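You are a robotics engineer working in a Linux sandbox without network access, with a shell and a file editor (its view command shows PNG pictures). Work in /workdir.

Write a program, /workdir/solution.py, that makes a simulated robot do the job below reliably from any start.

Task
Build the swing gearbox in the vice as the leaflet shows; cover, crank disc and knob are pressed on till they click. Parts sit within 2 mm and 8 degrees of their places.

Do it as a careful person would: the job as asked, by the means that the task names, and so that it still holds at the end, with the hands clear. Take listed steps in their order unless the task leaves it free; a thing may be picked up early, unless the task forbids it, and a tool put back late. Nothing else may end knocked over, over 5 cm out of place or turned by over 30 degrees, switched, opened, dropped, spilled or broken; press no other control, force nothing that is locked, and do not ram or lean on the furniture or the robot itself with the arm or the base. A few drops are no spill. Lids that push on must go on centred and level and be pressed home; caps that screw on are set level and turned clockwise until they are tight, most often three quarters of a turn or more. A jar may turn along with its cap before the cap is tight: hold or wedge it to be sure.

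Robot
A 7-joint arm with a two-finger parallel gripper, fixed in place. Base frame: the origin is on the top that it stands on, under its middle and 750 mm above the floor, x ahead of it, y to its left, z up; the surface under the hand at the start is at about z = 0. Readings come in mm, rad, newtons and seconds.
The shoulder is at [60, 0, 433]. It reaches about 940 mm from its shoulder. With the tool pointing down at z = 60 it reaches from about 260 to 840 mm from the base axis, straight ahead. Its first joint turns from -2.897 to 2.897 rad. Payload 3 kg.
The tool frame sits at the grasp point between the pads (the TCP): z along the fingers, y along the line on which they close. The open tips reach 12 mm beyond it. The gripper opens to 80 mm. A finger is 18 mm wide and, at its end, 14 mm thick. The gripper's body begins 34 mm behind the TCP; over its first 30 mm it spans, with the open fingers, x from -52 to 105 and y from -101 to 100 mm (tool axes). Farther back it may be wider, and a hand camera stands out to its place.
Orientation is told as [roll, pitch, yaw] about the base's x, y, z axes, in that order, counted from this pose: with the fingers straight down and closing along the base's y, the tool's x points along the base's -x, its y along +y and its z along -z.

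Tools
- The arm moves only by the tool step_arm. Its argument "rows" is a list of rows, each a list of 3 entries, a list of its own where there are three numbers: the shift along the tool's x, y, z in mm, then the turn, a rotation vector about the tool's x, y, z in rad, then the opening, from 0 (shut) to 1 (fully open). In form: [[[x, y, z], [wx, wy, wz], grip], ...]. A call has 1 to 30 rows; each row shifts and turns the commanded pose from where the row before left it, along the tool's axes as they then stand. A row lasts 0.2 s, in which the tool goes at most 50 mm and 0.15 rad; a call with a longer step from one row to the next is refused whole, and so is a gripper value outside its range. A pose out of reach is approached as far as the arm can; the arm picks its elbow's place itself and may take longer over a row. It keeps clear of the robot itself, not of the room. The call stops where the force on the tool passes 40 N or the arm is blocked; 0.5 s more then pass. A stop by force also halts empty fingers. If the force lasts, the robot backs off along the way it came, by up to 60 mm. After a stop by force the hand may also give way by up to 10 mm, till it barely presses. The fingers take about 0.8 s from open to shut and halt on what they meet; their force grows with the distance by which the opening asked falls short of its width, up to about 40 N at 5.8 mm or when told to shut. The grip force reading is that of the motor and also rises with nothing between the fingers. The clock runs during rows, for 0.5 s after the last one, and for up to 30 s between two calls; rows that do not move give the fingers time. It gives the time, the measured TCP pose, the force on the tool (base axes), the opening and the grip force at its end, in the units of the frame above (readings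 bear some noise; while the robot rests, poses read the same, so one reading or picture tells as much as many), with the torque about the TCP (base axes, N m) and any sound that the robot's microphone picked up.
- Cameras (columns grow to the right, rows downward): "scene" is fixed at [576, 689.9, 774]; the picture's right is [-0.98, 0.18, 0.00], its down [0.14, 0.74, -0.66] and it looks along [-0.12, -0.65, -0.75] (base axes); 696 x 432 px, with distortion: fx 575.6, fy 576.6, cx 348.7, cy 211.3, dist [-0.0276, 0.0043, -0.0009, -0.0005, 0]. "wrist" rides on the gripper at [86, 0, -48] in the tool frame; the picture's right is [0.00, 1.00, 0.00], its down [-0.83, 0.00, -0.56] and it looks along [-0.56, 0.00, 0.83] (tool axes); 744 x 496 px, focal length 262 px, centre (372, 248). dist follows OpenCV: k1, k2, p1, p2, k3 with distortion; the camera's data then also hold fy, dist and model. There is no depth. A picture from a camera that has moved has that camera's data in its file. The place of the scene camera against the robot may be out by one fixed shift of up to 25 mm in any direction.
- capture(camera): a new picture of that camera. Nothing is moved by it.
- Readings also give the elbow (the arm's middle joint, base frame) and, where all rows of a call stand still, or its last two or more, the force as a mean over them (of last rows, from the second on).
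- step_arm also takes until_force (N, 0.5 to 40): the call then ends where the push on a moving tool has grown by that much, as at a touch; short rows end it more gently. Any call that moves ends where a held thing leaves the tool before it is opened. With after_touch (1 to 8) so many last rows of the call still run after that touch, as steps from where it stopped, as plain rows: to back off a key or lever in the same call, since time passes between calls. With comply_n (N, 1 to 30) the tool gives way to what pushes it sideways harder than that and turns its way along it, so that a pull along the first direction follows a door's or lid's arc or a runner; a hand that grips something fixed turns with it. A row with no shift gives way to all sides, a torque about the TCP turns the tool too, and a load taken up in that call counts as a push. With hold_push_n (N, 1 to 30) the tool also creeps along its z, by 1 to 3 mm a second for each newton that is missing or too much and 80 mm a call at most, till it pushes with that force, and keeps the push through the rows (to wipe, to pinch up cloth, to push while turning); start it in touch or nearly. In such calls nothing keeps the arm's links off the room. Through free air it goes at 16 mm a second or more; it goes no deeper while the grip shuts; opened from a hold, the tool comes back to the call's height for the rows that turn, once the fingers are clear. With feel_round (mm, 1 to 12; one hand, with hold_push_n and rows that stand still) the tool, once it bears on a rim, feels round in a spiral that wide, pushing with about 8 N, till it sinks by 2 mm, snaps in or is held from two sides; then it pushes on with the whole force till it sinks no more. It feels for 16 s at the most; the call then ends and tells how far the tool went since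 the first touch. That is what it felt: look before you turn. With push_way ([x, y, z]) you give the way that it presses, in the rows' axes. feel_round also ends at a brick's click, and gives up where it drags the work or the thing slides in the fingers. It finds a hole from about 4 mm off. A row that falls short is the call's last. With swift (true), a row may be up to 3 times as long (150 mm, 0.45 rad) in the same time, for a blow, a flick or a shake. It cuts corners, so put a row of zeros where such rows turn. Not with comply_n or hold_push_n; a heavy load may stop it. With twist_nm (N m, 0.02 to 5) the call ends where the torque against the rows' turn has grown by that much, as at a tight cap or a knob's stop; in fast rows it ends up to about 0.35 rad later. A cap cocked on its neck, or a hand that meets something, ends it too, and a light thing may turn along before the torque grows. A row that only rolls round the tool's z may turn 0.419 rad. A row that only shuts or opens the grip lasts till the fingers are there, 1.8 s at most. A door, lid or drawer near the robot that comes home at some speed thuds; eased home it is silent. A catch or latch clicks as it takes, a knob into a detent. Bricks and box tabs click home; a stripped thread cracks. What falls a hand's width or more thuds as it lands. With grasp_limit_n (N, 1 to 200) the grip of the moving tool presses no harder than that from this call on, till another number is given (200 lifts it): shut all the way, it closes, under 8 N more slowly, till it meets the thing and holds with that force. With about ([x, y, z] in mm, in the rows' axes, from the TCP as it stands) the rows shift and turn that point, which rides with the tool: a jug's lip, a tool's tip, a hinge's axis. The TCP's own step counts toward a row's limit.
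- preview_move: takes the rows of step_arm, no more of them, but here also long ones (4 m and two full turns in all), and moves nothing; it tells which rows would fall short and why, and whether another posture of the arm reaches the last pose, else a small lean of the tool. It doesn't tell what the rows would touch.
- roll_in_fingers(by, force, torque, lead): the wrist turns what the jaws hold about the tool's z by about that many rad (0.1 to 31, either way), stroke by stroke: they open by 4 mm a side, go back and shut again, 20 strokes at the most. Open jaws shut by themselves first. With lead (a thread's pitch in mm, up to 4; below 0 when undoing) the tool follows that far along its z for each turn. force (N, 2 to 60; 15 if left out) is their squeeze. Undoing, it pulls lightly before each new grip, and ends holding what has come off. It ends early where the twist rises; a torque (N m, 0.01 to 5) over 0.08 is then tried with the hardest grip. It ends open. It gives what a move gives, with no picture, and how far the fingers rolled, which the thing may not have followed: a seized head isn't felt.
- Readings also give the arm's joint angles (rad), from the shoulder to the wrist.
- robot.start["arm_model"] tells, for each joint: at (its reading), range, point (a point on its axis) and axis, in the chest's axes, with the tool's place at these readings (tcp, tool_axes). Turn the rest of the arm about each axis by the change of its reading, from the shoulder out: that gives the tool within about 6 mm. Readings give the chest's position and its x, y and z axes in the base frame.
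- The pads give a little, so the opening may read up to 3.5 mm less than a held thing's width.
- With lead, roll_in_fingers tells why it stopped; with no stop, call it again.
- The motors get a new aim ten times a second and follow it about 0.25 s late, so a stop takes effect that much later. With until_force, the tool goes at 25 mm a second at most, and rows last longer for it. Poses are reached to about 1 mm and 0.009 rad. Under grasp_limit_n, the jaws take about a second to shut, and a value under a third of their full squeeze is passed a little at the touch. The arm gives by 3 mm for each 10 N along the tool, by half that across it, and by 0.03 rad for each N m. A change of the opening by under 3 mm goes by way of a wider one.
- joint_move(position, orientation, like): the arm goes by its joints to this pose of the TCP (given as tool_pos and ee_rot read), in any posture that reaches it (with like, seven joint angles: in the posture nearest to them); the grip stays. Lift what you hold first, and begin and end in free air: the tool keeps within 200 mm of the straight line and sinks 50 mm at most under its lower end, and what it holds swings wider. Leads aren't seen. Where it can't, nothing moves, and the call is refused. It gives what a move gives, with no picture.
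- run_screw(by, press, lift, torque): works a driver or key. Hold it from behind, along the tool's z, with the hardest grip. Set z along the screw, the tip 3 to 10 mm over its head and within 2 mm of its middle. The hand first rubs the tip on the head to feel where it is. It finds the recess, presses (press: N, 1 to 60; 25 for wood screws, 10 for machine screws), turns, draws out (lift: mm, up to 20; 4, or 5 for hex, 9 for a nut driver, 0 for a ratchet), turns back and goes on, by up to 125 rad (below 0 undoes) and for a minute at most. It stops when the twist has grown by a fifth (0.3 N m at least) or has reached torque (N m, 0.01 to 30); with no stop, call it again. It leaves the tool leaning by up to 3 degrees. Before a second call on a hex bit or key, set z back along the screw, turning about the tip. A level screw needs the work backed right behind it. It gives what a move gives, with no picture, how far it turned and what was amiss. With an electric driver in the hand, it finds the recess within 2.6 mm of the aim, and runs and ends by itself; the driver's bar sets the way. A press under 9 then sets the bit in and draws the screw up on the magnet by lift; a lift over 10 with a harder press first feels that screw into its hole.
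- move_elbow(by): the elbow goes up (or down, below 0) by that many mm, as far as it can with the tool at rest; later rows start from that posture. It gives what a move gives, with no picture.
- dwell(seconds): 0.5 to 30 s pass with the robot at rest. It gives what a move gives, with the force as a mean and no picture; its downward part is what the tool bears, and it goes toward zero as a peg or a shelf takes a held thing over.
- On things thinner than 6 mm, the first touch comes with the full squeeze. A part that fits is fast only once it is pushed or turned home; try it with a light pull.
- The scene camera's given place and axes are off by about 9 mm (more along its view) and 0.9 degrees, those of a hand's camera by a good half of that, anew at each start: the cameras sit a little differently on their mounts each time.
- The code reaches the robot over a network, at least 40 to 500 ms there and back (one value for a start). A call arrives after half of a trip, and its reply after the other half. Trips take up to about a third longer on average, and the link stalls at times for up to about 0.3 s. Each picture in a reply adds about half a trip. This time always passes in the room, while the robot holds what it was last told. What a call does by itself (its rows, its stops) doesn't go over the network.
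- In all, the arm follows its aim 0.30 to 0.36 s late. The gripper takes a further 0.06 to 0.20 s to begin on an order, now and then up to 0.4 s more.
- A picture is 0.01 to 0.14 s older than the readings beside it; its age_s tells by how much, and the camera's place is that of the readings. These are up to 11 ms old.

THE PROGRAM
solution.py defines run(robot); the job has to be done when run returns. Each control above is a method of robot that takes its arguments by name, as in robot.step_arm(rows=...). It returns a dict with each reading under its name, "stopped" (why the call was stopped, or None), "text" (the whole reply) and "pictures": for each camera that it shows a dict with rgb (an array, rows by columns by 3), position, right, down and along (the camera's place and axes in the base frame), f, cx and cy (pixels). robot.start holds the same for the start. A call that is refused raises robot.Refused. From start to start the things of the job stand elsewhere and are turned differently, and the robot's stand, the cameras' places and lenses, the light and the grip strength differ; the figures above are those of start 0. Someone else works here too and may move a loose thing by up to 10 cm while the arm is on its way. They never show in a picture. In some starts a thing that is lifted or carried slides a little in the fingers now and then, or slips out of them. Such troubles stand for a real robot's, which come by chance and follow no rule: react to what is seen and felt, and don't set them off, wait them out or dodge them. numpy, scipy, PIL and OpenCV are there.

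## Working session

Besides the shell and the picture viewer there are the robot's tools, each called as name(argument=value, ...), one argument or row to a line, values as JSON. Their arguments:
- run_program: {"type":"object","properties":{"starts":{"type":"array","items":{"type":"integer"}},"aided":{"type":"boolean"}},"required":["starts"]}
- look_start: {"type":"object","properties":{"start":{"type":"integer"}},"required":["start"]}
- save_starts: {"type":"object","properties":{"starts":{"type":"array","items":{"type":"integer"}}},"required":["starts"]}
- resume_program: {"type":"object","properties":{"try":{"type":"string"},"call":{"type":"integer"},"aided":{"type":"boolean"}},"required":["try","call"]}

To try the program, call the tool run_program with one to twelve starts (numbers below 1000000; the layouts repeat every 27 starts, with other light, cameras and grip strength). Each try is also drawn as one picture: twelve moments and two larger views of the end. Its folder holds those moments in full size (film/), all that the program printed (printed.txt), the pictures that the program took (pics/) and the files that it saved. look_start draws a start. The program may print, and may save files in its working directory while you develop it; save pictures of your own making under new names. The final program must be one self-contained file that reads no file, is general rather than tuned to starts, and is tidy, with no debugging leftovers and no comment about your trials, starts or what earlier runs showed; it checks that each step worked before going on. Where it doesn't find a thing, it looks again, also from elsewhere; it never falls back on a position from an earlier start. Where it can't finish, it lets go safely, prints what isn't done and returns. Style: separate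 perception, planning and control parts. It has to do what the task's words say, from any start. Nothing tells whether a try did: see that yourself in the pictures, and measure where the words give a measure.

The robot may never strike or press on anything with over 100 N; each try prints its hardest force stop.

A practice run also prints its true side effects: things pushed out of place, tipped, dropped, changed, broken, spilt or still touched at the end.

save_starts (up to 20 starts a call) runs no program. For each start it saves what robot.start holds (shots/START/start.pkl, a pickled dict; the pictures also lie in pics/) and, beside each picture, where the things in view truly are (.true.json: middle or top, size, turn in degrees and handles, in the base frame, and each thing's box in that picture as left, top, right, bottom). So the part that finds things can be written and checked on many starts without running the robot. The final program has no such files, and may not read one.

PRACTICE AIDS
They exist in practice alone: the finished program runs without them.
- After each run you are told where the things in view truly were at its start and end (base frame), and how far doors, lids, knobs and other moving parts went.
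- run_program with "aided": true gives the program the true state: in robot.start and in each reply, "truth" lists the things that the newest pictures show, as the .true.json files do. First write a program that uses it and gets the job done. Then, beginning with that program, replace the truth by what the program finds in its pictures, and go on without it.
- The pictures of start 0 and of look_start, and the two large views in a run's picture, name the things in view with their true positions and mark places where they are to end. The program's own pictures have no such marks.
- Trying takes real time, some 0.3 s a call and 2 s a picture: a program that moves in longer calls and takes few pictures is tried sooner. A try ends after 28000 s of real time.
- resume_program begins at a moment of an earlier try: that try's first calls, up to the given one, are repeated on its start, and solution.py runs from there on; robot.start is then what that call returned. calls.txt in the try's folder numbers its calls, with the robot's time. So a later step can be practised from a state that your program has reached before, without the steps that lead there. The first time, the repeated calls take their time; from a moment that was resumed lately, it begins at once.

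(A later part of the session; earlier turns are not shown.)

```bash
cd /workdir && cat src/50_job.py
```

```text
# ======================================================================================
# The job
# ======================================================================================

TRIES = 8           # setbacks with one part before the job is given up
EMPTY = 0.8         # fingers shut farther than this hold nothing
SEARCH = [(0, 0)] + [(radius * np.cos(angle), radius * np.sin(angle))
                     for radius, count in ((2, 6), (4, 10))
                     for angle in np.linspace(0, 2 * np.pi, count, endpoint=False)]


class Job:
    """Fits the parts in turn. A step that fails raises Setback, and its part is tried anew."""

    def __init__(self, robot):
        self.arm = Arm(robot)
        self.kinematics = Kinematics(robot.start)
        self.router = self.place = None
        self.part = self.held = None        # what is in the hand, and its pose in the tool's frame
        self.taken_at = None                # the tool's pose when it was taken

    # ---- Getting about and looking ----

    def go(self, poses, scene=None):
        """Goes by a free way to the first of some poses, in a posture that suits them all."""
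        load = carry(self.held, self.part.shape.points) if self.part else np.zeros((0, 3))
        scene = scene or self.place.scene()
        for stop in self.router.route(self.arm.joints, poses, self.arm.opening, load, scene):
            self.swing_to(*stop)

    def swing_to(self, pose, joints):
        """Goes by the joints; in two halves if the way is long or the robot refuses it whole."""
        length = abs(joints - self.arm.joints).max()
        if length < 2.2:
            try:
                return self.arm.jump(pose, joints)
            except Refusal:
                if length < 0.3:
                    return self.arm.slide(pose)
        halfway = (joints + self.arm.joints) / 2
        self.swing_to(self.kinematics.forward(halfway)[0], halfway)
        self.swing_to(pose, joints)

    def look(self):
        return self.place.corrected(self.arm.view('wrist'))

    def look_at(self, point, count, part):
        """Views of a point of a part from several sides."""
        self.arm.set_opening(FULL_OPENING)
        views = []
        for _ in range(count):
            eyes = [view.eye for view in views]
            pose = viewing_pose(self.router, point, self.arm.tool, eyes, self.place.scene(),
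                                self.place.scene(part))
            if pose is not None:
                self.go([pose])
                views.append(self.look())
        return views

    def survey(self, tray, scene, spread):
        self.arm.set_opening(FULL_OPENING)
        views = []
        for pose in survey_poses(self.router, tray, scene, spread):
            self.go([pose], scene)
            views.append(self.arm.view('wrist'))
        return views

    def resurvey(self, spread):
        place = self.place
        return [place.corrected(view) for view in self.survey(place.tray, place.scene(), spread)]

    def get_bearings(self):
        """Finds the tray, surveys the table, calibrates the camera and takes stock of the parts."""
        views = [self.arm.view('scene')]
        for swing in (0, 60, -120):
            if swing:
                self.arm.slide(self.arm.aim @ turn(z=swing))
            views.append(self.arm.view('wrist'))
            if (pose := find_tray(views)) is not None:
                break
        else:
            raise Setback('the tray is not seen')
        way = (pose @ shift(*HUB) - self.arm.tool)[:2, 3]
        way *= 120 / max(norm(way), 120)
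        self.arm.slide(shift(*way, 200 - self.arm.tool[2, 3]) @ self.arm.tool)
        views.append(self.arm.view('wrist'))
        for spread in (0, -0.3, 0.3):
            if (better := find_tray(views[-5:])) is not None:
                pose = better
            tray = Body(TRAY, pose)
            self.router = Router(self.kinematics, tray)
            views = self.survey(tray, cautious_scene(tray), spread)
            try:
                self.place = Workplace(views)
                break
            except Setback as setback:
                print(f'Looking again: {setback}.')
        else:
            raise Setback('the camera could not be calibrated on the tray')
        self.router = Router(self.kinematics, self.place.tray)
        self.place.take_stock(PARTS, [self.place.corrected(view) for view in views])

    def leads(self, part):
        """Points at which a part may be: where it last was, on its trail, where surveys put it."""
        place = self.place
        trail = iter(place.trails.get(part, ()))
        for spread in (0, 0.35, -0.35, None):
            if part in place.poses:
                yield carry(place.poses[part], part.shape.middle)
            yield from itertools.islice(trail, 1)
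            if spread is not None:
                place.take_stock([part], self.resurvey(spread))

    def locate(self, part):
        """Measures a part from close by, after a search if it isn't where it was."""
        for point in self.leads(part):
            for _ in range(3):
                found = self.place.pin_down(part, self.look_at(point, 3, part), point)
                if found is None:
                    break
                if norm(found - point) < 25:
                    self.place.doubtful.discard(part)
                    return
                point = found
        raise Setback('it is nowhere to be seen')

    def inspect(self, part):
        """Tells whether a part is seen on its seat."""
        place = self.place
        top = carry(place.seat(part), (0, 0, part.shape.high[2]))
        for count in (2, 4):
            views = self.look_at(top, count, part)
            place.follow_vice(views)
            if place.sees_seated(part, views):
                return True
        return False

    def review(self, part):
        """Finds the vice anew, and checks the step before this part, unless the part hides it."""
        place = self.place
        place.find_vice(self.resurvey(0))
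        hidden = part in place.poses and norm((place.poses[part] - place.vice.pose)[:2, 3]) < 40
        if place.fitted and not hidden and not self.inspect(place.fitted[-1]):
            place.take_back()

    # ---- Taking a part ----

    def plan_grasp(self, part):
        place = self.place
        pose, scene = place.poses[part], place.scene(part)
        grasp = (fitting_grasp(part, pose, place.vice, self.router, scene)
                 or turning_grasp(part, pose, place.vice, self.router, scene)
                 or freeing_grasp(part, pose, self.router, scene))
        place.doubtful.add(part)
        if grasp: note('grasp', part.name, grasp.for_fitting, tilt_of(place.poses[part]), tilt_of(grasp.tool), grasp.width)
        return grasp

    def shove(self, part):
        """Shoves a part that the fingers cannot get round into the open."""
        arm, place = self.arm, self.place
        stroke = shoving_stroke(part, place.poses[part], self.router, place.scene(part))
        if stroke is None:
            raise Setback('the fingers cannot get at it')
        _, start, _, end, away = stroke
        note('SHOVE', part.name, start, end)
        arm.set_opening(0)
        self.go(stroke)
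        if arm.slide(shift(z=3) @ start, touch=4):
            raise Setback('the fingers met something on the way to it')
        arm.settle(start)
        arm.slide(end, step=3, touch=3)
        place.poses[part] = end @ inv(start) @ place.poses[part]
        self.draw_out(away @ inv(end) @ arm.aim)

    def approach(self, part, grasp):
        """Brings the open fingers before a part, and checks that it is still there."""
        place = self.place
        self.arm.set_opening(grasp.opening)
        self.go(way_in(grasp.tool))
        if not is_still_there(Body(part.shape, place.poses[part]), self.look(), place.scene(part)):
            raise Setback('it is no longer where it was')

    def grip(self, part, grasp):
        arm = self.arm
        if arm.slide(grasp.tool @ shift(z=-3), touch=5):
            raise Setback('the fingers met something on the way to it')
        arm.settle(grasp.tool)
        self.held = inv(arm.tool) @ grasp.part_pose
        self.held[1, 3] = (inv(grasp.tool) @ grasp.part_pose)[1, 3]
        arm.set_opening(0, part.squeeze)
        if not -3.5 < arm.opening - grasp.width < 1.5:
            arm.set_opening(max(grasp.opening, arm.opening + 5))
            raise Setback('the fingers did not close on it as expected')
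        self.part, self.taken_at = part, arm.tool
        del self.place.poses[part]

    def draw_out(self, pose):
        """Draws the hand straight out; if something holds it back, the fingers leave that."""
        arm, start = self.arm, self.arm.tool
        if arm.slide(pose, touch=8) or norm(arm.force) > 8:
            arm.slide(start, step=5)
            if self.part:
                self.let_go(5)
            else:
                arm.set_opening(arm.opening - 4)
            raise Setback('something holds the hand back')

    def lift(self):
        self.draw_out(shift(z=APPROACH) @ self.arm.aim)
        if self.arm.opening < EMPTY:
            raise Setback('it slipped out of the fingers')

    def retreat(self):
        self.draw_out(self.arm.aim @ shift(z=-APPROACH))

    def let_go(self, by):
        arm, width, pose = self.arm, self.arm.opening, self.arm.tool @ self.held
        if not arm.set_opening(width + by) and arm.opening > width - 1.5:
            raise Setback('the fingers cannot open')
        self.place.poses[self.part] = pose
        self.part = None

    def set_down(self):
        """Leaves the held part on the table, as nearly upright as it can be."""
        place, part = self.place, self.part
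        tool = free_spot(part, self.held, place.tray, self.router, place.scene())
        self.go(way_in(tool)[::-1])
        if self.arm.slide(shift(z=8) @ tool, touch=4):
            place.obstacles.append(Body(LUMP, shift(*tool[:2, 3])))
            raise Setback('something is in the way of setting it down')
        self.arm.slide(tool, step=3, touch=3)
        self.let_go(9)
        place.poses[part] = at_rest(Body(part.shape, place.poses[part]), place.tray.pose[2, 3])
        self.retreat()

    def stand_up(self, part):
        """Sets the held part down. If it is then on its side, it is caught before it rolls off."""
        place = self.place
        self.lift()
        self.set_down()
        how = part, place.poses[part], place.vice, self.router, place.scene(part)
        if tilt_of(place.poses[part]) > 45 and (grasp := turning_grasp(*how, level=True)):
            self.arm.set_opening(grasp.width + 40)
            self.go(way_in(grasp.tool))
            self.grip(part, grasp)
            self.lift()
            self.set_down()

    def fetch(self, part):
        """Ends with a part in the grasp for fitting, after standing it upright if need be."""
        for _ in range(6):
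            if grasp := self.plan_grasp(part):
                self.approach(part, grasp)
                self.grip(part, grasp)
                if grasp.for_fitting:
                    return
                self.stand_up(part)
            else:
                self.shove(part)
            self.locate(part)
        raise Setback('it does not come to stand upright')

    # ---- Fitting a part ----

    def tool_at(self, height, offset):
        """The tool's pose that has the held part at a height, and that far off its seat's axis."""
        return fitting_pose(self.part, self.place.vice, height, offset) @ inv(self.held)

    def held_at(self):
        """The height of the held part in the vice's frame, and its offset from its seat's axis."""
        foot = (inv(self.place.vice.pose) @ self.arm.tool @ self.held)[:3, 3]
        return foot[2], foot[:2] - self.part.seat[:2]

    def bring(self, part):
        """Carries the held part over its seat, and checks the vice and the hold from there."""
        place = self.place
        self.lift()
        self.go([self.tool_at(height, (0, 0)) for height in (part.hover, part.lowest)])
        view = self.look()
        body = Body(part.shape, view.tool @ self.held)
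        if not place.sees_vice(view, [body]):
            raise Setback('the vice is no longer where it was')
        place.follow_vice([view], [body])
        sag = sag_of(body, view, place.scene(), part.shape.high[2] - part.tips)
        self.held = inv(view.tool) @ shift(z=-sag) @ body.pose

    def thread(self, entry):
        """Feels the held part onto the top of a pin or shaft at this height."""
        arm, below = self.arm, entry - 3
        if arm.slide(self.tool_at(entry + 5, (0, 0)), touch=6):
            raise Setback('it met something above its place')
        for offset in SEARCH:
            arm.settle(self.tool_at(entry + 2, offset))
            for _ in range(2):
                arm.jump(self.tool_at(below, offset))
                height, offset = self.held_at()
                note('thread', height - below, offset, arm.force)
                if height < below + 1.2:
                    return
            arm.jump(self.tool_at(entry + 2, offset))
        raise Setback('it does not slip on')

    def lower(self, part):
        """Takes a threaded part down as far as the hand can follow it."""
        _, offset = self.held_at()
        if part.lean:
            self.arm.settle(self.tool_at(part.let_go, offset - (0.8, 0)))
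        elif part.let_go:
            self.arm.slide(self.tool_at(part.let_go, offset / 2), touch=6)
        else:
            self.arm.slide(self.tool_at(part.seat[2] - 6, offset), step=2, touch=5)
        note('seat', self.held_at()[0] - part.lowest, self.held_at()[1])
        if self.held_at()[0] > part.lowest + 5:
            raise Setback('it does not go down')

    def press(self, part):
        """Presses a threaded part down till it clicks."""
        _, offset = self.held_at()
        for force in (12, 25):
            self.arm.slide(self.tool_at(part.seat[2] - force / 2, offset), step=2, touch=force)
            note('seat', self.held_at()[0] - part.lowest, self.held_at()[1])
            if 'snap' in self.arm.sounds:
                return
            if self.held_at()[0] < part.seat[2] - 3:
                raise Setback('it went down past its place')
        if not self.arm.is_held_down():
            raise Setback('it does not click')

    def fit(self, part):
        arm, place = self.arm, self.place
        if part in place.doubtful:
            self.locate(part)
        if part.clicks or not place.is_on_seat(part, place.poses[part]):
            self.fetch(part)
            height, offset = self.held_at()
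            if norm(offset) > 2.5 or height > part.entries[-1] - 2:
                self.bring(part)
                for entry in part.entries:
                    self.thread(entry)
            (self.press if part.clicks else self.lower)(part)
            self.let_go(4.5 if part.lean else 7)
            if part.lean:
                arm.jump(nudged(arm.aim, place.vice.pose, (-2, 0, 3, 0, 0, 0)))
            self.retreat()
            if not self.inspect(part):
                raise Setback('it is not seen in its place')
        place.fitted.append(part)

    # ---- The whole ----

    def clear_hand(self):
        """Gets the hand free and empty."""
        arm, place = self.arm, self.place
        if arm.tool[2, 3] < CRUISE - 20:
            higher = shift(z=APPROACH) @ arm.tool
            if self.router.keeps_posture(arm.joints, higher, place.scene()):
                self.draw_out(higher)
            else:
                self.go([higher])
        if self.part and arm.opening < EMPTY:
            place.lose(self.part, self.taken_at, arm.tool)
            self.part = None
        if self.part:
            self.set_down()

    def build(self):
        self.get_bearings()
        place, setbacks, troubled = self.place, Counter(), False
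        while len(place.fitted) < len(PARTS):
            part = PARTS[len(place.fitted)]
            self.arm.sounds = ''
            try:
                if troubled:
                    self.clear_hand()
                    self.review(part)
                    troubled = False
                else:
                    self.fit(part)
                if 'pop' in self.arm.sounds:
                    raise Setback('something was heard to pop off')
            except Setback as setback:
                note('SETBACK', part.name, setback)
                print(f'{part.name}: {setback}.')
                while 'pop' in self.arm.sounds and COVER in place.fitted:
                    place.take_back()
                setbacks[part] += 1
                if setbacks[part] == TRIES:
                    raise
                troubled = True

    def withdraw(self):
        """Leaves the hand empty and well above the work."""
        arm = self.arm
        try:
            self.clear_hand()
        except Setback:
            if self.part:
                arm.slide(shift(z=-arm.tool[2, 3]) @ arm.tool, touch=3)
                self.let_go(9)
            self.retreat()
        self.go([parking_pose(self.router, self.place.tray, arm.tool, self.place.scene())])


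def run(robot):
    job = Job(robot)
    for step in (job.build, job.withdraw):
        try:
            step()
        except Setback as setback:
            print(f'Giving up: {setback}.')
        if not job.place:
            break
    missing = [part.name for part in PARTS[len(job.place.fitted) if job.place else 0:]]
    print(f'Not fitted: {", ".join(missing)}.' if missing else 'The gearbox is built.')
```

```bash
cd /workdir && cat src/00_geometry.py src/10_models.py
```

```text
"""Builds the swing gearbox in the vice, part by part, as the leaflet shows.

The file has six sections: geometry, models, perception, planning, control and the job.
Lengths are in mm and angles in degrees, except joint angles (rad).
A pose is a 4 x 4 matrix, in the robot's base frame unless said otherwise.
"""
import itertools
from collections import Counter
from dataclasses import dataclass, replace
from functools import cached_property, reduce

import cv2
import numpy as np
from numpy.linalg import inv, norm
from scipy.ndimage import gaussian_filter
from scipy.optimize import least_squares
from scipy.spatial.transform import Rotation


class Setback(Exception):
    """A step did not work; the message says what was seen or felt."""


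class Refusal(Setback):
    """The robot refused an order, and nothing moved."""


# ======================================================================================
# Geometry
# ======================================================================================

def shift(x=0.0, y=0.0, z=0.0):
    pose = np.eye(4)
    pose[:3, 3] = x, y, z
    return pose


def turn(x=0.0, y=0.0, z=0.0):
    """The pose that turns by this rotation vector."""
    pose = np.eye(4)
    pose[:3, :3] = cv2.Rodrigues(np.radians([x, y, z], dtype=float))[0]
    return pose


def carry(pose, points):
    return np.asarray(points) @ pose[:3, :3].T + pose[:3, 3]


def nudged(pose, frame, motion):
    """The pose after three shifts and three turns along and about the axes of a frame."""
    return frame @ shift(*motion[:3]) @ turn(*motion[3:]) @ inv(frame) @ pose


def rotation_between(first, second):
    """The rotation vector (rad) from one pose to another, in the axes of the first."""
    return Rotation.from_matrix(first[:3, :3].T @ second[:3, :3]).as_rotvec()


def tilt_of(pose):
    return np.degrees(np.arccos(np.clip(pose[2, 2], -1, 1)))


def yaw_of(pose):
    return np.degrees(np.arctan2(-pose[0, 1], pose[1, 1]))


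def wrapped(angle):
    return (angle + 180) % 360 - 180


@dataclass(frozen=True)
class Prism:
    """An upright prism with rounded corners; boxes and cylinders are special cases."""
    centre: tuple
    half: tuple
    corner: float
    colour: str
    foot_scale: float = 1.0

    @cached_property
    def rims(self):
        """Points round the bottom rim, those round the top rim, and the outward normals."""
        straight = np.array(self.half[:2]) - self.corner
        spacing = max(1.5, max(self.half[:2]) / 20)
        points, normals = [], []
        for quarter, signs in enumerate([(1, 1), (-1, 1), (-1, -1), (1, -1)]):
            start, end = straight * signs, straight * (-signs[1], signs[0])
            steps = max(5, round(self.corner)) if self.corner else 0
            for angle in np.pi / 2 * (quarter + np.arange(steps) / max(steps, 1)):
                normals.append(np.array([np.cos(angle), np.sin(angle)]))
                points.append(start + self.corner * normals[-1])
            angle = np.pi / 2 * (quarter + 1)
            for point in np.linspace(start, end, int(np.ceil(norm(end - start) / spacing)), False):
                normals.append(np.array([np.cos(angle), np.sin(angle)]))
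                points.append(point + self.corner * normals[-1])
        points, normals = (np.pad(rows, ((0, 0), (0, 1))) for rows in (points, normals))
        rise = np.array([0, 0, self.half[2]])
        return self.centre + points * self.foot_scale - rise, self.centre + points + rise, normals

    def depth(self, eye, rays, shrink=0.0):
        """How far rays run till they meet the prism, or inf. The first axis holds x, y and z."""
        half = np.float32(self.half * np.array([self.foot_scale, self.foot_scale, 1]) - shrink)
        x, y, z = (eye[i] - np.float32(self.centre[i]) for i in range(3))
        spans = [(-z / rays[2], half[2] / abs(rays[2]))]
        if self.corner == self.half[0]:
            flat = rays[0] ** 2 + rays[1] ** 2
            inside = half[0] ** 2 * flat - (x * rays[1] - y * rays[0]) ** 2
            spans.append((-(x * rays[0] + y * rays[1]) / flat,
                          np.copysign(np.sqrt(abs(inside)), inside) / flat))
        else:
            spans += [(-x / rays[0], half[0] / abs(rays[0])),
                      (-y / rays[1], half[1] / abs(rays[1]))]
        enters = reduce(np.maximum, (middle - reach for middle, reach in spans))
        leaves = reduce(np.minimum, (middle + reach for middle, reach in spans))
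        return np.where((enters <= leaves) & (leaves > 0), enters, np.inf)


def box(xs, ys, zs, colour, corner=0.0):
    spans = np.array([xs, ys, zs], float)
    return Prism(tuple(spans.mean(1)), tuple(np.ptp(spans, axis=1) / 2), corner, colour)


def cylinder(radius, zs, colour, at=(0, 0), foot_scale=1.0):
    half = (radius, radius, (zs[1] - zs[0]) / 2)
    return Prism((*at, (zs[0] + zs[1]) / 2), half, radius, colour, foot_scale)


def spot(radius, z, colour, at=(0, 0)):
    return cylinder(radius, (z, z), colour, at)


class Shape:
    """Solid prisms, and flat marks on them. Marks at z = 0 face down, the others up.

    `outlined` limits the solids whose edges are looked for in pictures to so many first ones.
    """

    def __init__(self, solids, marks=(), outlined=None):
        self.solids, self.marks, self.outlined = list(solids), list(marks), solids[:outlined]
        self.centres = np.array([solid.centre for solid in solids])
        self.halves = np.array([solid.half for solid in solids])
        self.corners = np.array([solid.corner for solid in solids])
        self.low = (self.centres - self.halves).min(0)
        self.high = (self.centres + self.halves).max(0)
        self.bounds = box(*zip(self.low, self.high), None)
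        self.middle = np.average(self.centres, axis=0, weights=self.halves.prod(1))
        self.points = np.vstack([rim for solid in solids for rim in solid.rims[:2]])
        self.radius = norm(self.points - self.middle, axis=1).max()

    def distance(self, points, limit):
        """The signed distance of each point from the solids, up to a limit."""
        result = np.full(points.shape[:-1], float(limit))
        near = ((points > self.low - limit) & (points < self.high + limit)).all(-1)
        excess = np.abs(points[near][:, None] - self.centres) - self.halves
        flat = self._beyond(excess[..., 0] + self.corners, excess[..., 1] + self.corners)
        result[near] = self._beyond(flat - self.corners, excess[..., 2]).min(1, initial=limit)
        return result

    def render(self, eye, rays):
        """How far each ray runs to the shape, and the number of the colour that it meets."""
        depth, colour = np.float32(np.inf), np.int8(0)
        for piece in self.solids + [mark for mark in self.marks if mark.colour]:
            own = piece.depth(eye, rays, 0.0 if piece.half[2] else -0.01)
            colour = np.where(own < depth, np.int8(PALETTE.index(piece.colour)), colour)
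            depth = np.minimum(own, depth)
        return depth, colour

    @staticmethod
    def _beyond(a, b):
        return np.hypot(np.maximum(a, 0), np.maximum(b, 0)) + np.minimum(np.maximum(a, b), 0)


@dataclass(frozen=True, eq=False)
class Body:
    """A shape at a pose."""
    shape: Shape
    pose: np.ndarray

    @property
    def middle(self):
        return carry(self.pose, self.shape.middle)

    @property
    def points(self):
        return carry(self.pose, self.shape.points)

    def at(self, pose):
        return Body(self.shape, pose)


def distance_to(bodies, points, limit):
    """The signed distance of each point from the nearest body, up to a limit."""
    return np.min([body.shape.distance(carry(inv(body.pose), points), limit)
                   for body in bodies], axis=0)


def rays_in(poses, eye, rays):
    """An eye and its rays in the frame of a pose, or of each of a stack of poses."""
    inverse = inv(poses).astype(np.float32)
    return (np.moveaxis(inverse[..., :3, :] @ np.float32([*eye, 1])[:, None], -2, 0),
            np.moveaxis(inverse[..., :3, :3] @ np.float32(rays).T, -2, 0) + np.float32(1e-12))


def render(bodies, eye, rays):
    """How far each ray runs to the first body, and the number of the colour that it meets."""
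    depth, colour = np.full(len(rays), np.inf, np.float32), np.zeros(len(rays), np.uint8)
    for body in bodies:
        own_eye, own_rays = rays_in(body.pose, eye, rays)
        near = np.flatnonzero(body.shape.bounds.depth(own_eye, own_rays) < depth)
        own_depth, own_colour = body.shape.render(own_eye, own_rays[:, near])
        colour[near] = np.where(own_depth < depth[near], own_colour, colour[near])
        depth[near] = np.minimum(own_depth, depth[near])
    return depth, colour


def in_sight(points, eye, bodies):
    """Tells for each point whether the line from it to the eye passes all bodies."""
    seen = np.ones(len(points), bool)
    for body in bodies:
        lines = rays_in(body.pose, eye, points - eye)
        for solid in body.shape.solids:
            seen &= solid.depth(*lines, shrink=0.2) > 1
    return seen


# ======================================================================================
# Models: the sizes of the workplace, the parts and the hand
# ======================================================================================

# How the parts' materials look in the shade and in full light: redness, blueness and
# brightness (see View.tones), and the spread of the first two.
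MATERIALS = {
    'black': ((0.05, -0.15, 2.8, 0.11), (-0.02, 0.04, 4.6, 0.02)),
    'white': ((0.0, -0.15, 3.8, 0.08), (-0.01, 0.0, 5.45, 0.02)),
    'cream': ((0.06, -0.22, 4.0, 0.075), (0.01, -0.06, 5.4, 0.02)),
    'steel': ((0.03, -0.15, 4.0, 0.08), (0.0, -0.02, 5.3, 0.03)),
    'polished': ((0.03, -0.15, 4.0, 0.08), (0.0, -0.02, 5.3, 0.03)),
    'grey': ((-0.02, -0.07, 3.9, 0.04), (-0.03, 0.03, 5.1, 0.02)),
    'brass': ((0.22, -0.82, 3.3, 0.15), (0.24, -0.6, 5.3, 0.11)),
    'red': ((0.85, -0.35, 3.0, 0.13), (0.65, -0.2, 4.7, 0.11)),
    'yellow': ((0.3, -0.85, 4.2, 0.15), (0.1, -0.45, 5.2, 0.15)),
    'hole': ((0.0, -0.05, 2.2, 0.1), (0.0, 0.0, 3.0, 0.06)),
    'hollow': ((0.0, -0.08, 3.4, 0.06), (-0.02, -0.03, 4.6, 0.03)),
}
VIVID = ('brass', 'red', 'yellow')
FLOOR_TONES = (-0.22, -0.11, 4.5)
VICE_BLUENESS = 0.1
PALETTE = (None, *MATERIALS, 'bore', 'wood', 'green', 'blue', 'paper')


def walls(outer, inner, zs, colour):
    """Four boxes that fill the space between two rectangles of these half sizes."""
    return [side for s in (1, -1) for side in (
        box((s * inner[0], s * outer[0]), (-inner[1], inner[1]), zs, colour),
        box((-inner[0], inner[0]), (s * inner[1], s * outer[1]), zs, colour))]


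def peg(at, radius, height, pin_radius, pin_top):
    return [cylinder(radius, (8, height), 'wood', at),
            cylinder(pin_radius, (height, pin_top), 'wood', at)]


# The tray's frame lies on the table under its middle: x towards the vice's handle, y towards
# the leaflet. The vice has a frame of its own, which nearly matches the tray's.
TRAY_FLOOR = 8.0
TRAY_INSIDE = (214, 94)
TRAY = Shape(
    [box((-220, 220), (-100, 100), (0, TRAY_FLOOR - 0.1), 'wood'),
     box((-214, 214), (-94, 94), (4, TRAY_FLOOR), 'green'),
     *walls((220, 100), TRAY_INSIDE, (4, 13), 'wood'),
     *peg((-115, -55), 5, 18, 2, 21), *peg((-115, 5), 7, 14, 2, 21),
     *peg((-115, 60), 6, 14, 3, 20), *peg((-175, 20), 7, 16, 2.5, 22),
     *peg((-175, -48), 10, 14, 2.5, 22), *peg((120, -50), 7, 14, 3.5, 19),
     *peg((175, -50), 6, 14, 2.5, 20),
     box((119, 129), (22, 58), (8, 16), 'wood'), box((161, 171), (22, 58), (8, 16), 'wood')],
    [box((-214, 214), (-94, 94), (12.7, 12.7), None)], outlined=0)
VICE = Shape(
    [box((-59.5, 59.5), (-35.7, 35.7), (10, 27.2), 'blue'),
     box((36, 52), (-30, 30), (28, 42), 'blue'), box((-52, -36), (-30, 30), (28, 42), 'blue'),
     box((52, 66), (-4, 4), (31, 39), 'steel'), box((66, 76), (-9, 9), (26, 44), 'steel'),
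     box((-31, 7), (25, 40), (37, 55), 'grey'), box((-36, 36), (-25, 25), (28, 32), 'grey', 7),
     *walls((36, 25), (33, 22), (32, 62), 'grey'),
     cylinder(2.5, (32, 44), 'grey', (11, 0)), cylinder(2, (32, 39.5), 'grey', (-13, 0))],
    [box((-36.1, 36.1), (-25.1, 25.1), (61.7, 61.7), None, 8),
     box((-33, 33), (-22, 22), (61.7, 61.7), None, 5)], outlined=1)
ROOM = Shape([box((-900, 900), (-360, 440), (-100, 0), 'wood'),      # table
              box((-900, 900), (440, 600), (0, 1200), None),         # wall
              box((-900, 900), (70, 440), (612, 1200), None)])       # shelves
STAND = Shape([cylinder(125, (0, 66), None), box((-205, 155), (-130, 235), (66, 104), None),
               cylinder(100, (104, 330), None)])                     # in the base frame
LEAFLET = Shape([box((-225, 225), (0, 300), (-30, 0), 'paper')])
LUMP = Shape([cylinder(25, (0, 25), None)])                          # a thing that was only felt
LEAFLET_SLOPE = 62
HEAP_HEIGHT = 60


@dataclass(frozen=True, eq=False)
class Part:
    """A part. Its frame is at the middle of its foot, with z along its bore."""
    name: str
    shape: Shape
    rack: tuple            # its place on the tray's pegs
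    seat: tuple            # its place in the finished gearbox, in the vice's frame
    entries: tuple         # heights in the vice's frame at which it meets its pins or shafts
    width: float           # its width between the fingers that fit it
    tips: float            # height of the fingertips over its foot for fitting it
    let_go: float = None   # height at which it is left to slide home, if the hand can't follow
    clicks: bool = False
    keyed: bool = False    # its turn about z matters
    flat_sided: bool = False
    reversible: bool = False
    lean: float = 0.0      # lean of the hand that keeps a finger off the housing's wall
    squeeze: float = 40.0

    @property
    def hover(self):
        """The height in the vice's frame at which it is brought over its seat."""
        return max(self.entries[0] + 12, 74)

    @property
    def lowest(self):
        """The height in the vice's frame down to which the hand takes it."""
        return self.let_go or self.seat[2]

    @cached_property
    def core(self):
        """The solids that are of its main material."""
        solids = self.shape.solids
        return Shape([solid for solid in solids if solid.colour == solids[0].colour])


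WASHER = Part(
    'thrust washer',
    Shape([cylinder(7.7, (0, 3), 'brass')], [spot(3.6, 0, 'bore'), spot(3.6, 3, 'bore')]),
    rack=(-115, -55, 18), seat=(11, 0, 32), entries=(44.5,), width=16, tips=0,
    let_go=42.4, reversible=True, lean=5)
GEAR = Part(
    'crank gear',
    Shape([cylinder(18.2, (0, 6), 'cream'), cylinder(6.4, (6, 26.5), 'cream'),
           cylinder(4, (26.5, 39.6), 'steel')], [spot(2.9, 0, 'bore')]),
    rack=(-175, -48, 14), seat=(11, 0, 35), entries=(44.5,), width=8, tips=28.5)
SHAFT = Part(
    'clutch shaft',
    Shape([cylinder(5.8, (0, 10), 'black'), cylinder(3, (10, 54.6), 'polished')]),
    rack=(-115, 5, 14), seat=(-13, 0, 32), entries=(39.5,), width=6, tips=40)
WHEEL = Part(
    'worm wheel',
    Shape([cylinder(15.3, (0, 8), 'red')], [spot(3.2, 0, 'bore'), spot(3.2, 8, 'bore')]),
    rack=(-175, 20, 16), seat=(-13, 0, 42), entries=(88,), width=30, tips=1,
    let_go=63.5, reversible=True)
SPRING = Part(
    'clutch spring',
    Shape([cylinder(5.3, (0, 10.7), 'steel')], [spot(3.9, 0, 'hollow'), spot(3.9, 10.7, 'hollow')]),
    rack=(-115, 60, 14), seat=(-13, 0, 50), entries=(88,), width=11.5, tips=3,
    let_go=61.5, reversible=True, squeeze=20)
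COVER = Part(
    'gearbox cover',
    Shape([box((-36, 36), (-25, 25), (0, 5), 'grey', 8),
           box((-20, 20), (22, 25), (5, 9), 'grey'), box((-20, 20), (-25, -22), (5, 9), 'grey')],
          [spot(3.7, 5, 'bore', (-13, 0)), spot(4.9, 5, 'bore', (11, 0)),
           spot(3, 5, 'yellow', (-27, 0))]),
    rack=(145, 40, 16), seat=(0, 0, 62), entries=(88, 76), width=50, tips=1,
    clicks=True, keyed=True, flat_sided=True)
DISC = Part(
    'crank disc',
    Shape([cylinder(10.8, (0, 10.5), 'black'), cylinder(1.75, (10.5, 15.8), 'steel', (7.6, 0))],
          [spot(4.3, 0, 'hole')]),
    rack=(120, -50, 14), seat=(11, 0, 68), entries=(76,), width=22, tips=4.8,
    clicks=True, keyed=True)
KNOB = Part(
    'pull knob',
    Shape([cylinder(6.4, (0, 9), 'white'), cylinder(8.5, (9, 12), 'white', foot_scale=0.77),
           cylinder(8.5, (12, 19.8), 'white')], [spot(4, 0, 'hollow')]),
    rack=(175, -50, 14), seat=(-13, 0, 79), entries=(88,), width=17, tips=8,
    clicks=True)
PARTS = (WASHER, GEAR, SHAFT, WHEEL, SPRING, COVER, DISC, KNOB)     # in the leaflet's order


def vice_with(parts):
    """One shape for the vice with these parts on their seats."""
    def seated(pieces, part):
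        return [replace(piece, centre=tuple(np.add(piece.centre, part.seat))) for piece in pieces]

    solids = [solid for part in parts for solid in seated(part.shape.solids, part)]
    marks = seated(COVER.shape.marks, COVER) if COVER in parts else VICE.marks
    return Shape(solids + VICE.solids, marks, len(solids) + len(VICE.outlined))


# The hand, in the tool's frame, as stacks of cross-sections: (z, x from, x to, y from, y to).
# A finger's y counts from its pad.
FULL_OPENING = 80.0
TIP = 12.3
FINGER = ((TIP, -5.5, 5.5, 0, 14.2), (11.1, -7.9, 7.9, 0, 14.2), (8.5, -9, 9, 0, 14.3),
          (-5.4, -9, 9, 0, 14.8), (-5.5, -9, 9, 7, 14.8), (-22, -10, 10, 14, 25),
          (-36, -10.5, 10.5, 0, 27))
HAND = (((-34, -19, 19, -101, 101), (-120, -28, 28, -104, 104), (-155, -34, 34, -108, 108)),
        ((-59, -53, -28, -50, 50), (-100, -53, -28, -50, 50)),
        ((-62, 98, 104, -16, 16), (-77, 75, 111, -16, 16), (-86, 70, 116, -16, 16),
         (-102, 30, 95, -16, 16)))
FINGERS_DOWN = turn(y=180)


def hand_sections(opening):
    """The corners of the cross-sections of both fingers, then those of the rest of the hand."""
    def corners(stack):
        return np.array([[(x0, y0, z), (x1, y0, z), (x1, y1, z), (x0, y1, z)]
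                         for z, x0, x1, y0, y1 in stack], float)
    finger = corners(FINGER) + (0, opening / 2, 0)
    return [finger, finger * (1, -1, 1)] + [corners(stack) for stack in HAND]


def tool_turn(yaw, pitch=0.0):
    """A tool's turn. Yaw is where its camera faces; pitch swings the fingers that way."""
    return turn(z=yaw) @ turn(y=-pitch) @ FINGERS_DOWN
```

```bash
cd /workdir && cat src/25_parts.py src/27_workplace.py
```

```text
# ---- The parts, from colours ---------------------------------------------------------

PLAUSIBLE = -2.7    # the least credit for a part that is seen where it is expected


def colour_cast(views, tray):
    """What the light and the camera add to the logarithm of red, green and blue."""
    floor = carry(tray.pose, np.mgrid[-200:201:10, -80:81:10, 8:9].T[0])
    tones = np.vstack([sample(view.tones, view.project(floor))[
        sample(view.clear, view.project(floor)) > 0] for view in views])
    redness, blueness, brightness = np.median(tones, axis=0) - FLOOR_TONES
    return np.array([redness, 0, blueness]) + brightness


class Contrast:
    """A view set against the known scene: how well each pixel suits a material instead."""

    def __init__(self, view, scene, for_large=False):
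        self.view = view
        height, width = view.clear.shape
        rays = view.rays(np.mgrid[0.5:width:2, 0.5:height:2].T.reshape(-1, 2))
        self.depth, self.expected = (layer.reshape(height // 2, -1).repeat(2, 0).repeat(2, 1)
                                     for layer in render(scene, view.eye, rays))
        self.valid = view.clear * (self.expected > 0)
        self.usual = self._densities((view.clear > 0) & ~self._foreign(for_large))

    def expects(self, *colours):
        """Tells for each pixel whether the scene has one of these colours there."""
        return np.isin(np.array(PALETTE), colours)[self.expected]

    def _foreign(self, for_large):
        """The pixels that must not pass for usual, however large a part looms in them."""
        redness, blueness, brightness = cv2.split(self.view.tones)
        vivid = (redness > 0.5) | (blueness < -0.55)
        greyish = (abs(redness + 0.02) < 0.09) & (brightness > 3.6) & for_large
        return vivid & ~self.expects(*VIVID) | greyish & self.expects('green', 'blue')

    def _densities(self, counted):
        """How common each pixel's tones are among the counted pixels of its expected colour."""
        size, low = np.float32([0.03, 0.03, 0.15]), np.float32([-0.7, -1.1, 2])
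        extent = (len(PALETTE), 64, 64, 32)
        bins = cv2.split(np.int32((self.view.tones - low) / size))
        bins = np.ravel_multi_index((self.expected, *bins), extent, mode='clip')
        tables = np.float32(np.bincount(bins[counted], minlength=np.prod(extent)))
        for counts in tables.reshape(extent)[1:]:
            if counts.any():
                counts[:] = gaussian_filter(counts, 0.7) / counts.sum() / size.prod()
        return tables[bins]

    def gain(self, colour, pixels):
        """The logarithm of the odds that these pixels show a material and not the scene."""
        if colour not in MATERIALS:
            return np.zeros(pixels.shape[:-1])
        shaded, lit = np.float32(MATERIALS[colour])
        tones, span = sample(self.view.tones, pixels), lit[2] - shaded[2]
        look = shaded + np.clip((tones[..., 2:] - shaded[2]) / span, 0, 1) * (lit - shaded)
        error, variance = (tones - look[..., :3]) ** 2, look[..., 3] ** 2
        misfit = (error[..., 0] + error[..., 1]) / variance + error[..., 2] / 0.2 ** 2
        density = np.exp(-misfit / 2) / (2 * np.pi * variance * (span + 0.5))
        usual = sample(self.usual, pixels)
        mirrored = 0.6 * usual if colour == 'polished' else 0
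        return np.log((density + mirrored + 1) / (usual + 1)) * sample(self.valid, pixels)


def likely_spots(part, contrasts, scene, frame, reach, count=4):
    """The points within `reach` of a frame's origin at which a part most likely has its middle."""
    cell, shape = 3, part.core
    grid = carry(frame, np.mgrid[-reach[0]:reach[0]:cell, -reach[1]:reach[1]:cell, 4:90:8].T)
    room = distance_to(scene, grid, shape.radius + 7)
    may_rest = (room > min(3.4, shape.halves.min()) - 0.5) & (room < shape.radius + 6)
    scores = np.where(may_rest, 0, -np.inf)
    for contrast in contrasts:
        height, width = contrast.depth.shape
        gains = np.float32(contrast.gain(shape.solids[0].colour, np.mgrid[:width, :height].T))
        gains = gains.clip(-1) * cv2.erode(np.uint8(~contrast.expects('paper')), np.ones((25, 25)))
        for score, layer in zip(scores, grid):
            pixels = contrast.view.project(layer)
            in_front = norm(layer - contrast.view.eye, axis=-1) < sample(contrast.depth, pixels)
            score += gaussian_filter(sample(gains, pixels) * in_front, shape.high[1] / cell / 2)
    spots = []
    for _ in range(count):
        spots.append(grid.reshape(-1, 3)[scores.argmax()])
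        scores[norm(grid - spots[-1], axis=-1) < 15 + shape.radius] = -np.inf
    return spots


class Evidence:
    """What the views show round a point, ready to score poses of a shape there."""

    def __init__(self, shape, contrasts, centre, slack=8.0):
        self.shape, self.bundles = shape, []
        reach, spacing = shape.radius + slack, np.sqrt(shape.radius * shape.high[1]) / 8
        disc = np.mgrid[-reach:reach:spacing, -reach:reach:spacing].T.reshape(-1, 2)
        disc = disc[norm(disc, axis=1) <= reach]
        for contrast in contrasts:
            eye = contrast.view.eye
            points = centre + disc @ np.linalg.svd([centre - eye])[2][1:]
            pixels = contrast.view.project(points[None])
            if sample(contrast.valid, pixels).any():
                gains = np.vstack([contrast.gain(colour, pixels) for colour in PALETTE])
                rays = (points - eye) / norm(points - eye, axis=1, keepdims=True)
                self.bundles.append((eye, rays, sample(contrast.depth, pixels) + 1, gains))

    def gains(self, poses):
        """For each pose, what each line of sight gains if the shape is there."""
        gains = [np.zeros((len(poses), 1))]
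        for eye, rays, limit, table in self.bundles:
            depth, colour = self.shape.render(*rays_in(poses, eye, rays))
            gains.append(table[colour, np.arange(len(rays))] * (depth < limit))
        return np.hstack(gains)

    def scores(self, poses):
        """About 1 for the true pose, less for others and for any that sinks into the table."""
        sunk = -np.min(poses[:, 2, :3] @ self.shape.points.T + poses[:, 2, 3:], axis=1)
        return self.gains(poses).sum(1) / (250 * len(self.bundles) + 1) - 0.03 * (sunk - 1).clip(0)

    def climb(self, pose, steps=(4, 2)):
        """The score and the pose at the end of a walk uphill, in steps of these sizes."""
        middle = shift(*self.shape.middle)
        for step in steps:
            sizes = np.diag([step] * 3 + [np.degrees(1.5 * step / self.shape.radius)] * 3)
            moves = np.array([nudged(np.eye(4), middle, m) for m in ([0] * 6, *sizes, *-sizes)])
            for _ in range(8):
                scores = self.scores(pose @ moves)
                pose = pose @ moves[scores.argmax()]
                if not scores.argmax():
                    break
        return scores.max(), pose


def credit(body, contrasts, share):
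    """Above zero if the colours, and this share of its outline, speak for a body being there."""
    gains = Evidence(body.shape, contrasts, body.middle, 0).gains(body.pose[None])
    return gains.sum() / (np.count_nonzero(gains) + 5) + 6 * (share - 0.55)


def refined(part, pose, contrasts, scene, shifts=(2, 2, 2), tilt=0):
    """The credit and the exact pose of a part that is about so much shift and tilt from a pose."""
    views, body = [contrast.view for contrast in contrasts], Body(part.shape, pose)
    slack = (*shifts, tilt, tilt, 10 * part.keyed)
    [body], [share], _ = fit_edges(views, [body], scene, slack, (4, 3, 2, 1.5), axes=pose)
    return credit(body, contrasts, share), body.pose


def is_still_there(body, view, scene):
    """Tells whether one view shows a body where it should be, as far as one view can."""
    in_picture = sample(view.clear, view.project(body.points[None]))[0]
    if np.mean(in_picture * in_sight(body.points, view.eye, scene)) < 0.3:
        return True
    across = np.eye(4)
    across[:3, :3] = Rotation.align_vectors([body.middle - view.eye], [(0, 0, 1)])[0].as_matrix()
    slack = (2, 2, 0, 0, 0, 0)
    [found], [share], _ = fit_edges([view], [body], scene, slack, (4, 3, 2), axes=across)
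    note('pregrasp', credit(found, [Contrast(view, scene)], share), norm(found.middle - body.middle))
    return (norm(found.middle - body.middle) < 2
            and credit(found, [Contrast(view, scene)], share) > PLAUSIBLE)


def sag_of(body, view, scene, most):
    """How far a held body plainly hangs under the pose that it should have."""
    contrasts, found = [Contrast(view, scene)], []
    for guess in np.arange(0, most - 1, 2):
        lower = body.at(shift(z=-guess) @ body.pose)
        [lower], [share], _ = fit_edges([view], [lower], scene, (0, 0, 2, 0, 0, 0), (3, 2, 1.5))
        sag, belief = (body.pose - lower.pose)[2, 3], credit(lower, contrasts, share)
        found.append((belief, sag) if sag > 1.5 else (belief + 0.8, 0.0))
    if max((b-0.8*(s==0),s) for b,s in found)[1]: note('SAG', np.round(found, 1).tolist())
    return max(found)[1]


def stood_up(part, pose, scene):
    """The pose made level and set on what is under it; None if it is far from that."""
    eye = pose[:3, 3] + (0, 0, 400)
    rim = part.shape.solids[0].rims[0]
    rays = carry(pose, np.vstack([rim, 0.8 * rim, 0.6 * rim, 0.4 * rim])) - eye
    gaps = pose[2, 3] - (eye[2] + rays[:, 2] * render(scene, eye, rays)[0])
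    gap = gaps[abs(gaps).argmin()]
    if tilt_of(pose) > 20 or abs(gap) > 2.5:
        return None
    return shift(*pose[:3, 3]) @ shift(z=-gap) @ turn(z=yaw_of(pose))


def likely_poses(part, contrasts, spots, count=6):
    """Some unlike poses of a part round these spots that suit the colours best."""
    def alike(first, second):
        spin_matters = part.flat_sided or part.keyed and tilt_of(first) < 20
        turned = abs(first - second)[:3, 0 if spin_matters else 2:3].max()
        return turned < 0.4 and abs(first - second).max() < 6

    spins = range(0, 360, 60 if part.keyed else 360)
    turns = [turn(y=tilt) @ turn(z=spin) for tilt in (0, 180) for spin in spins]
    turns += [turn(z=way) @ turn(y=tilt) @ turn(z=spin) for way in range(0, 360, 60)
              for tilt in (45, 90, 135) for spin in spins[::3]]
    slack = 8 + norm(part.shape.middle - part.core.middle)
    guesses, poses = [], []
    for centre in spots:
        evidence = Evidence(part.shape, contrasts, centre, slack)
        own = [evidence.climb(shift(*centre) @ t @ shift(*-part.core.middle)) for t in turns]
        second_best = sorted(score for score, _ in own)[-2]
        guesses += [(score, score >= max(second_best, 0), pose) for score, pose in own]
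    for _, leads_its_spot, pose in sorted(guesses, key=lambda guess: -guess[0]):
        if part.reversible and tilt_of(pose) > 90:
            pose = pose @ shift(z=part.shape.high[2]) @ turn(x=180)
        if (len(poses) < count or leads_its_spot) and not any(alike(pose, old) for old in poses):
            poses.append(pose)
    return poses


def fits_near(part, guess, contrasts, scene):
    """The credits and poses that suit a guess: as it leans, and standing level where it can."""
    leaning = refined(part, guess, contrasts, scene, tilt=8)
    level = stood_up(part, leaning[1], scene)
    if level is None:
        return [leaning]
    standing = refined(part, level, contrasts, scene, (2, 2, 0))
    return [standing] if tilt_of(leaning[1]) < 3 else [leaning, standing]


def find_part(part, views, scene, frame, reach, earlier=()):
    """The pose of a part within `reach` of a frame's origin; None if the views don't show it.

    Where the colours tell too little, its outline may still bear out an `earlier` pose.
    """
    contrasts = [Contrast(view, scene, for_large=part.shape.radius > 20) for view in views]
    spots = likely_spots(part, contrasts, scene, frame, reach)
    fits = [fit for guess in (*likely_poses(part, contrasts, spots), *earlier)
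            for fit in fits_near(part, guess, contrasts, scene)]
    options = []
    for belief, pose in fits:
        body = Body(part.shape, pose)
        [score] = Evidence(part.shape, contrasts, body.middle).scores(pose[None])
        overlap = -distance_to(scene, body.points, 20).min()
        note('cand', score, belief, overlap, pose)
        belief += (tilt_of(pose) < 0.1) - 0.5 * max(0, overlap - 1, -overlap - 8)
        borne_out = any(abs(body.points - body.at(old).points).max() < 2 for old in earlier)
        if (score > 0.05 or borne_out) and belief > -0.5:
            options.append((4 * score + belief - norm((pose - frame)[:2, 3]) / 200, pose))
    return max(options, key=lambda option: option[0], default=(0, None))[1]


# ---- What is known -------------------------------------------------------------------

class Workplace:
    """The fixed things, the camera's calibration, and the parts' poses where they are known."""

    def __init__(self, views):
        rough = find_tray(views)
        if rough is None:
            raise Setback('the tray is not seen')
        self.tray, self.vice, self.mount = calibrate(views, rough)
        self.cast = colour_cast([view.corrected(self.mount, 0) for view in views], self.tray)
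        self.obstacles = find_obstacles([self.corrected(view) for view in views], self.tray)
        self.poses = {}             # where the parts that are not fitted were last
        self.doubtful = set()       # those of them that need a closer look
        self.trails = {}            # points under the way of a part that was lost from the hand
        self.fitted = []

    def corrected(self, view):
        return view.corrected(self.mount, self.cast)

    def scene(self, *without):
        poses = {**self.poses, **{part: self.seat(part) for part in self.fitted}}
        parts = [Body(part.shape, pose) for part, pose in poses.items() if part not in without]
        return [*parts, self.vice, self.tray, *self.obstacles]

    def seat(self, part):
        return self.vice.pose @ shift(*part.seat)

    def rack(self, part):
        return self.tray.pose @ shift(*part.rack)

    def sees_vice(self, view, hiders=()):
        """Tells whether a view is blue where the vice's base and jaws should be."""
        pixels = np.mgrid[:view.clear.shape[1]:6, :view.clear.shape[0]:6].T
        _, colours = render([*hiders, *self.scene()], view.eye, view.rays(pixels.reshape(-1, 2)))
        expected = (colours == PALETTE.index('blue')) & (sample(view.clear, pixels).ravel() > 0)
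        blue = sample(view.tones, pixels)[..., 1].ravel() > VICE_BLUENESS
        note('blue', np.sum(blue & expected) / (expected.sum() + 1), expected.sum())
        return np.sum(blue & expected) >= 0.5 * expected.sum() - 10

    def find_vice(self, views):
        """Looks for the vice all over the tray."""
        table = TableMap(views, self.tray.pose @ shift(z=30), (260, 160))
        stencil = [((-60, 60), (-36, 36), 1), ((-36, 36), (-25, 25), 0)]
        blue = table.share(table.blueness > VICE_BLUENESS)
        _, pose = table.best_match(blue, stencil, range(-42, 43, 6))
        pose[2, 3] = self.vice.pose[2, 3]
        [rough], _, _ = fit_edges(views, [Body(vice_with(self.fitted), pose)], [],
                                  (8, 8, 0, 0, 0, 4), (8, 5, 3))
        note('rough vice', (inv(self.vice.pose) @ pose)[:2, 3], (inv(self.vice.pose) @ rough.pose)[:2, 3])
        self.follow_vice(views, guesses=[rough.pose])

    def follow_vice(self, views, hiders=(), guesses=()):
        """Follows small shifts of the vice, which stands loose on the tray."""
        shape, fits = vice_with(self.fitted), []
        scene = [body for body in (*hiders, *self.scene(*self.fitted)) if body is not self.vice]
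        for pose, x, y in itertools.product((self.vice.pose, *guesses), (0, -3, 3), (0, -3, 3)):
            [found], [share], _ = fit_edges(views, [Body(shape, pose @ shift(x, y))], scene,
                                            (3, 3, 0, 0, 0, 2), (3, 2, 1.5))
            fits.append((share if fits else share + 0.08, self.vice.at(found.pose)))
        share, found = max(fits, key=lambda fit: fit[0])
        moved = norm(found.points - self.vice.points, axis=1).mean()
        note('vice', share, (inv(self.vice.pose) @ found.pose)[:3, 3], moved)
        if share > 0.55 and moved > 1 / np.sqrt(len(views)):
            self.vice = found

    def is_on_seat(self, part, pose):
        error = inv(self.seat(part)) @ pose
        note('on seat', part.name, error[:3, 3], yaw_of(error) * part.keyed, tilt_of(error))
        angle = max(tilt_of(error), part.keyed * abs(yaw_of(error)))
        return abs(error[:3, 3]).max() < 2 and angle < 6

    def sees_seated(self, part, views):
        scene = self.scene(part)
        contrasts = [Contrast(view, scene) for view in views]
        belief, pose = refined(part, self.seat(part), contrasts, scene)
        note('inspect', belief)
        return belief > PLAUSIBLE and self.is_on_seat(part, pose)

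    def take_back(self):
        """Counts the last fitted part as not fitted."""
        part = self.fitted.pop()
        self.poses[part] = self.seat(part)
        self.doubtful.add(part)

    def lose(self, part, taken_at, missed_at):
        """Notes that a part left the hand somewhere between two poses of the tool."""
        self.poses[part] = shift(*missed_at[:2, 3], TRAY_FLOOR)
        self.trails[part] = [np.r_[pose[:2, 3], 20]
                             for pose in ((taken_at + missed_at) / 2, taken_at, missed_at)]

    def pin_down(self, part, views, point):
        """Looks for a part in close views of a point; gives its middle, or None."""
        earlier = [self.poses[part]] if part in self.poses else []
        pose = find_part(part, views, self.scene(part), shift(*point[:2]), (130, 130), earlier)
        if pose is None:
            return None
        self.poses[part] = pose
        return carry(pose, part.shape.middle)

    def take_stock(self, parts, views):
        """Looks for these parts on their pegs, and for the rest of them all over the table."""
        for part in parts:
            self.poses.pop(part, None)
            self.doubtful.add(part)
        scene = self.scene()
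        contrasts = [Contrast(view, scene) for view in views]
        for part in parts:
            belief, pose = refined(part, self.rack(part), contrasts, scene, (2, 2, 0))
            if belief > 0:
                self.poses[part] = pose
                self.doubtful.discard(part)
        for part in sorted(set(parts) - set(self.poses), key=lambda part: -part.shape.radius):
            pose = find_part(part, views, self.scene(), self.tray.pose @ shift(y=-30), (380, 315))
            if pose is not None:
                self.poses[part] = pose
```

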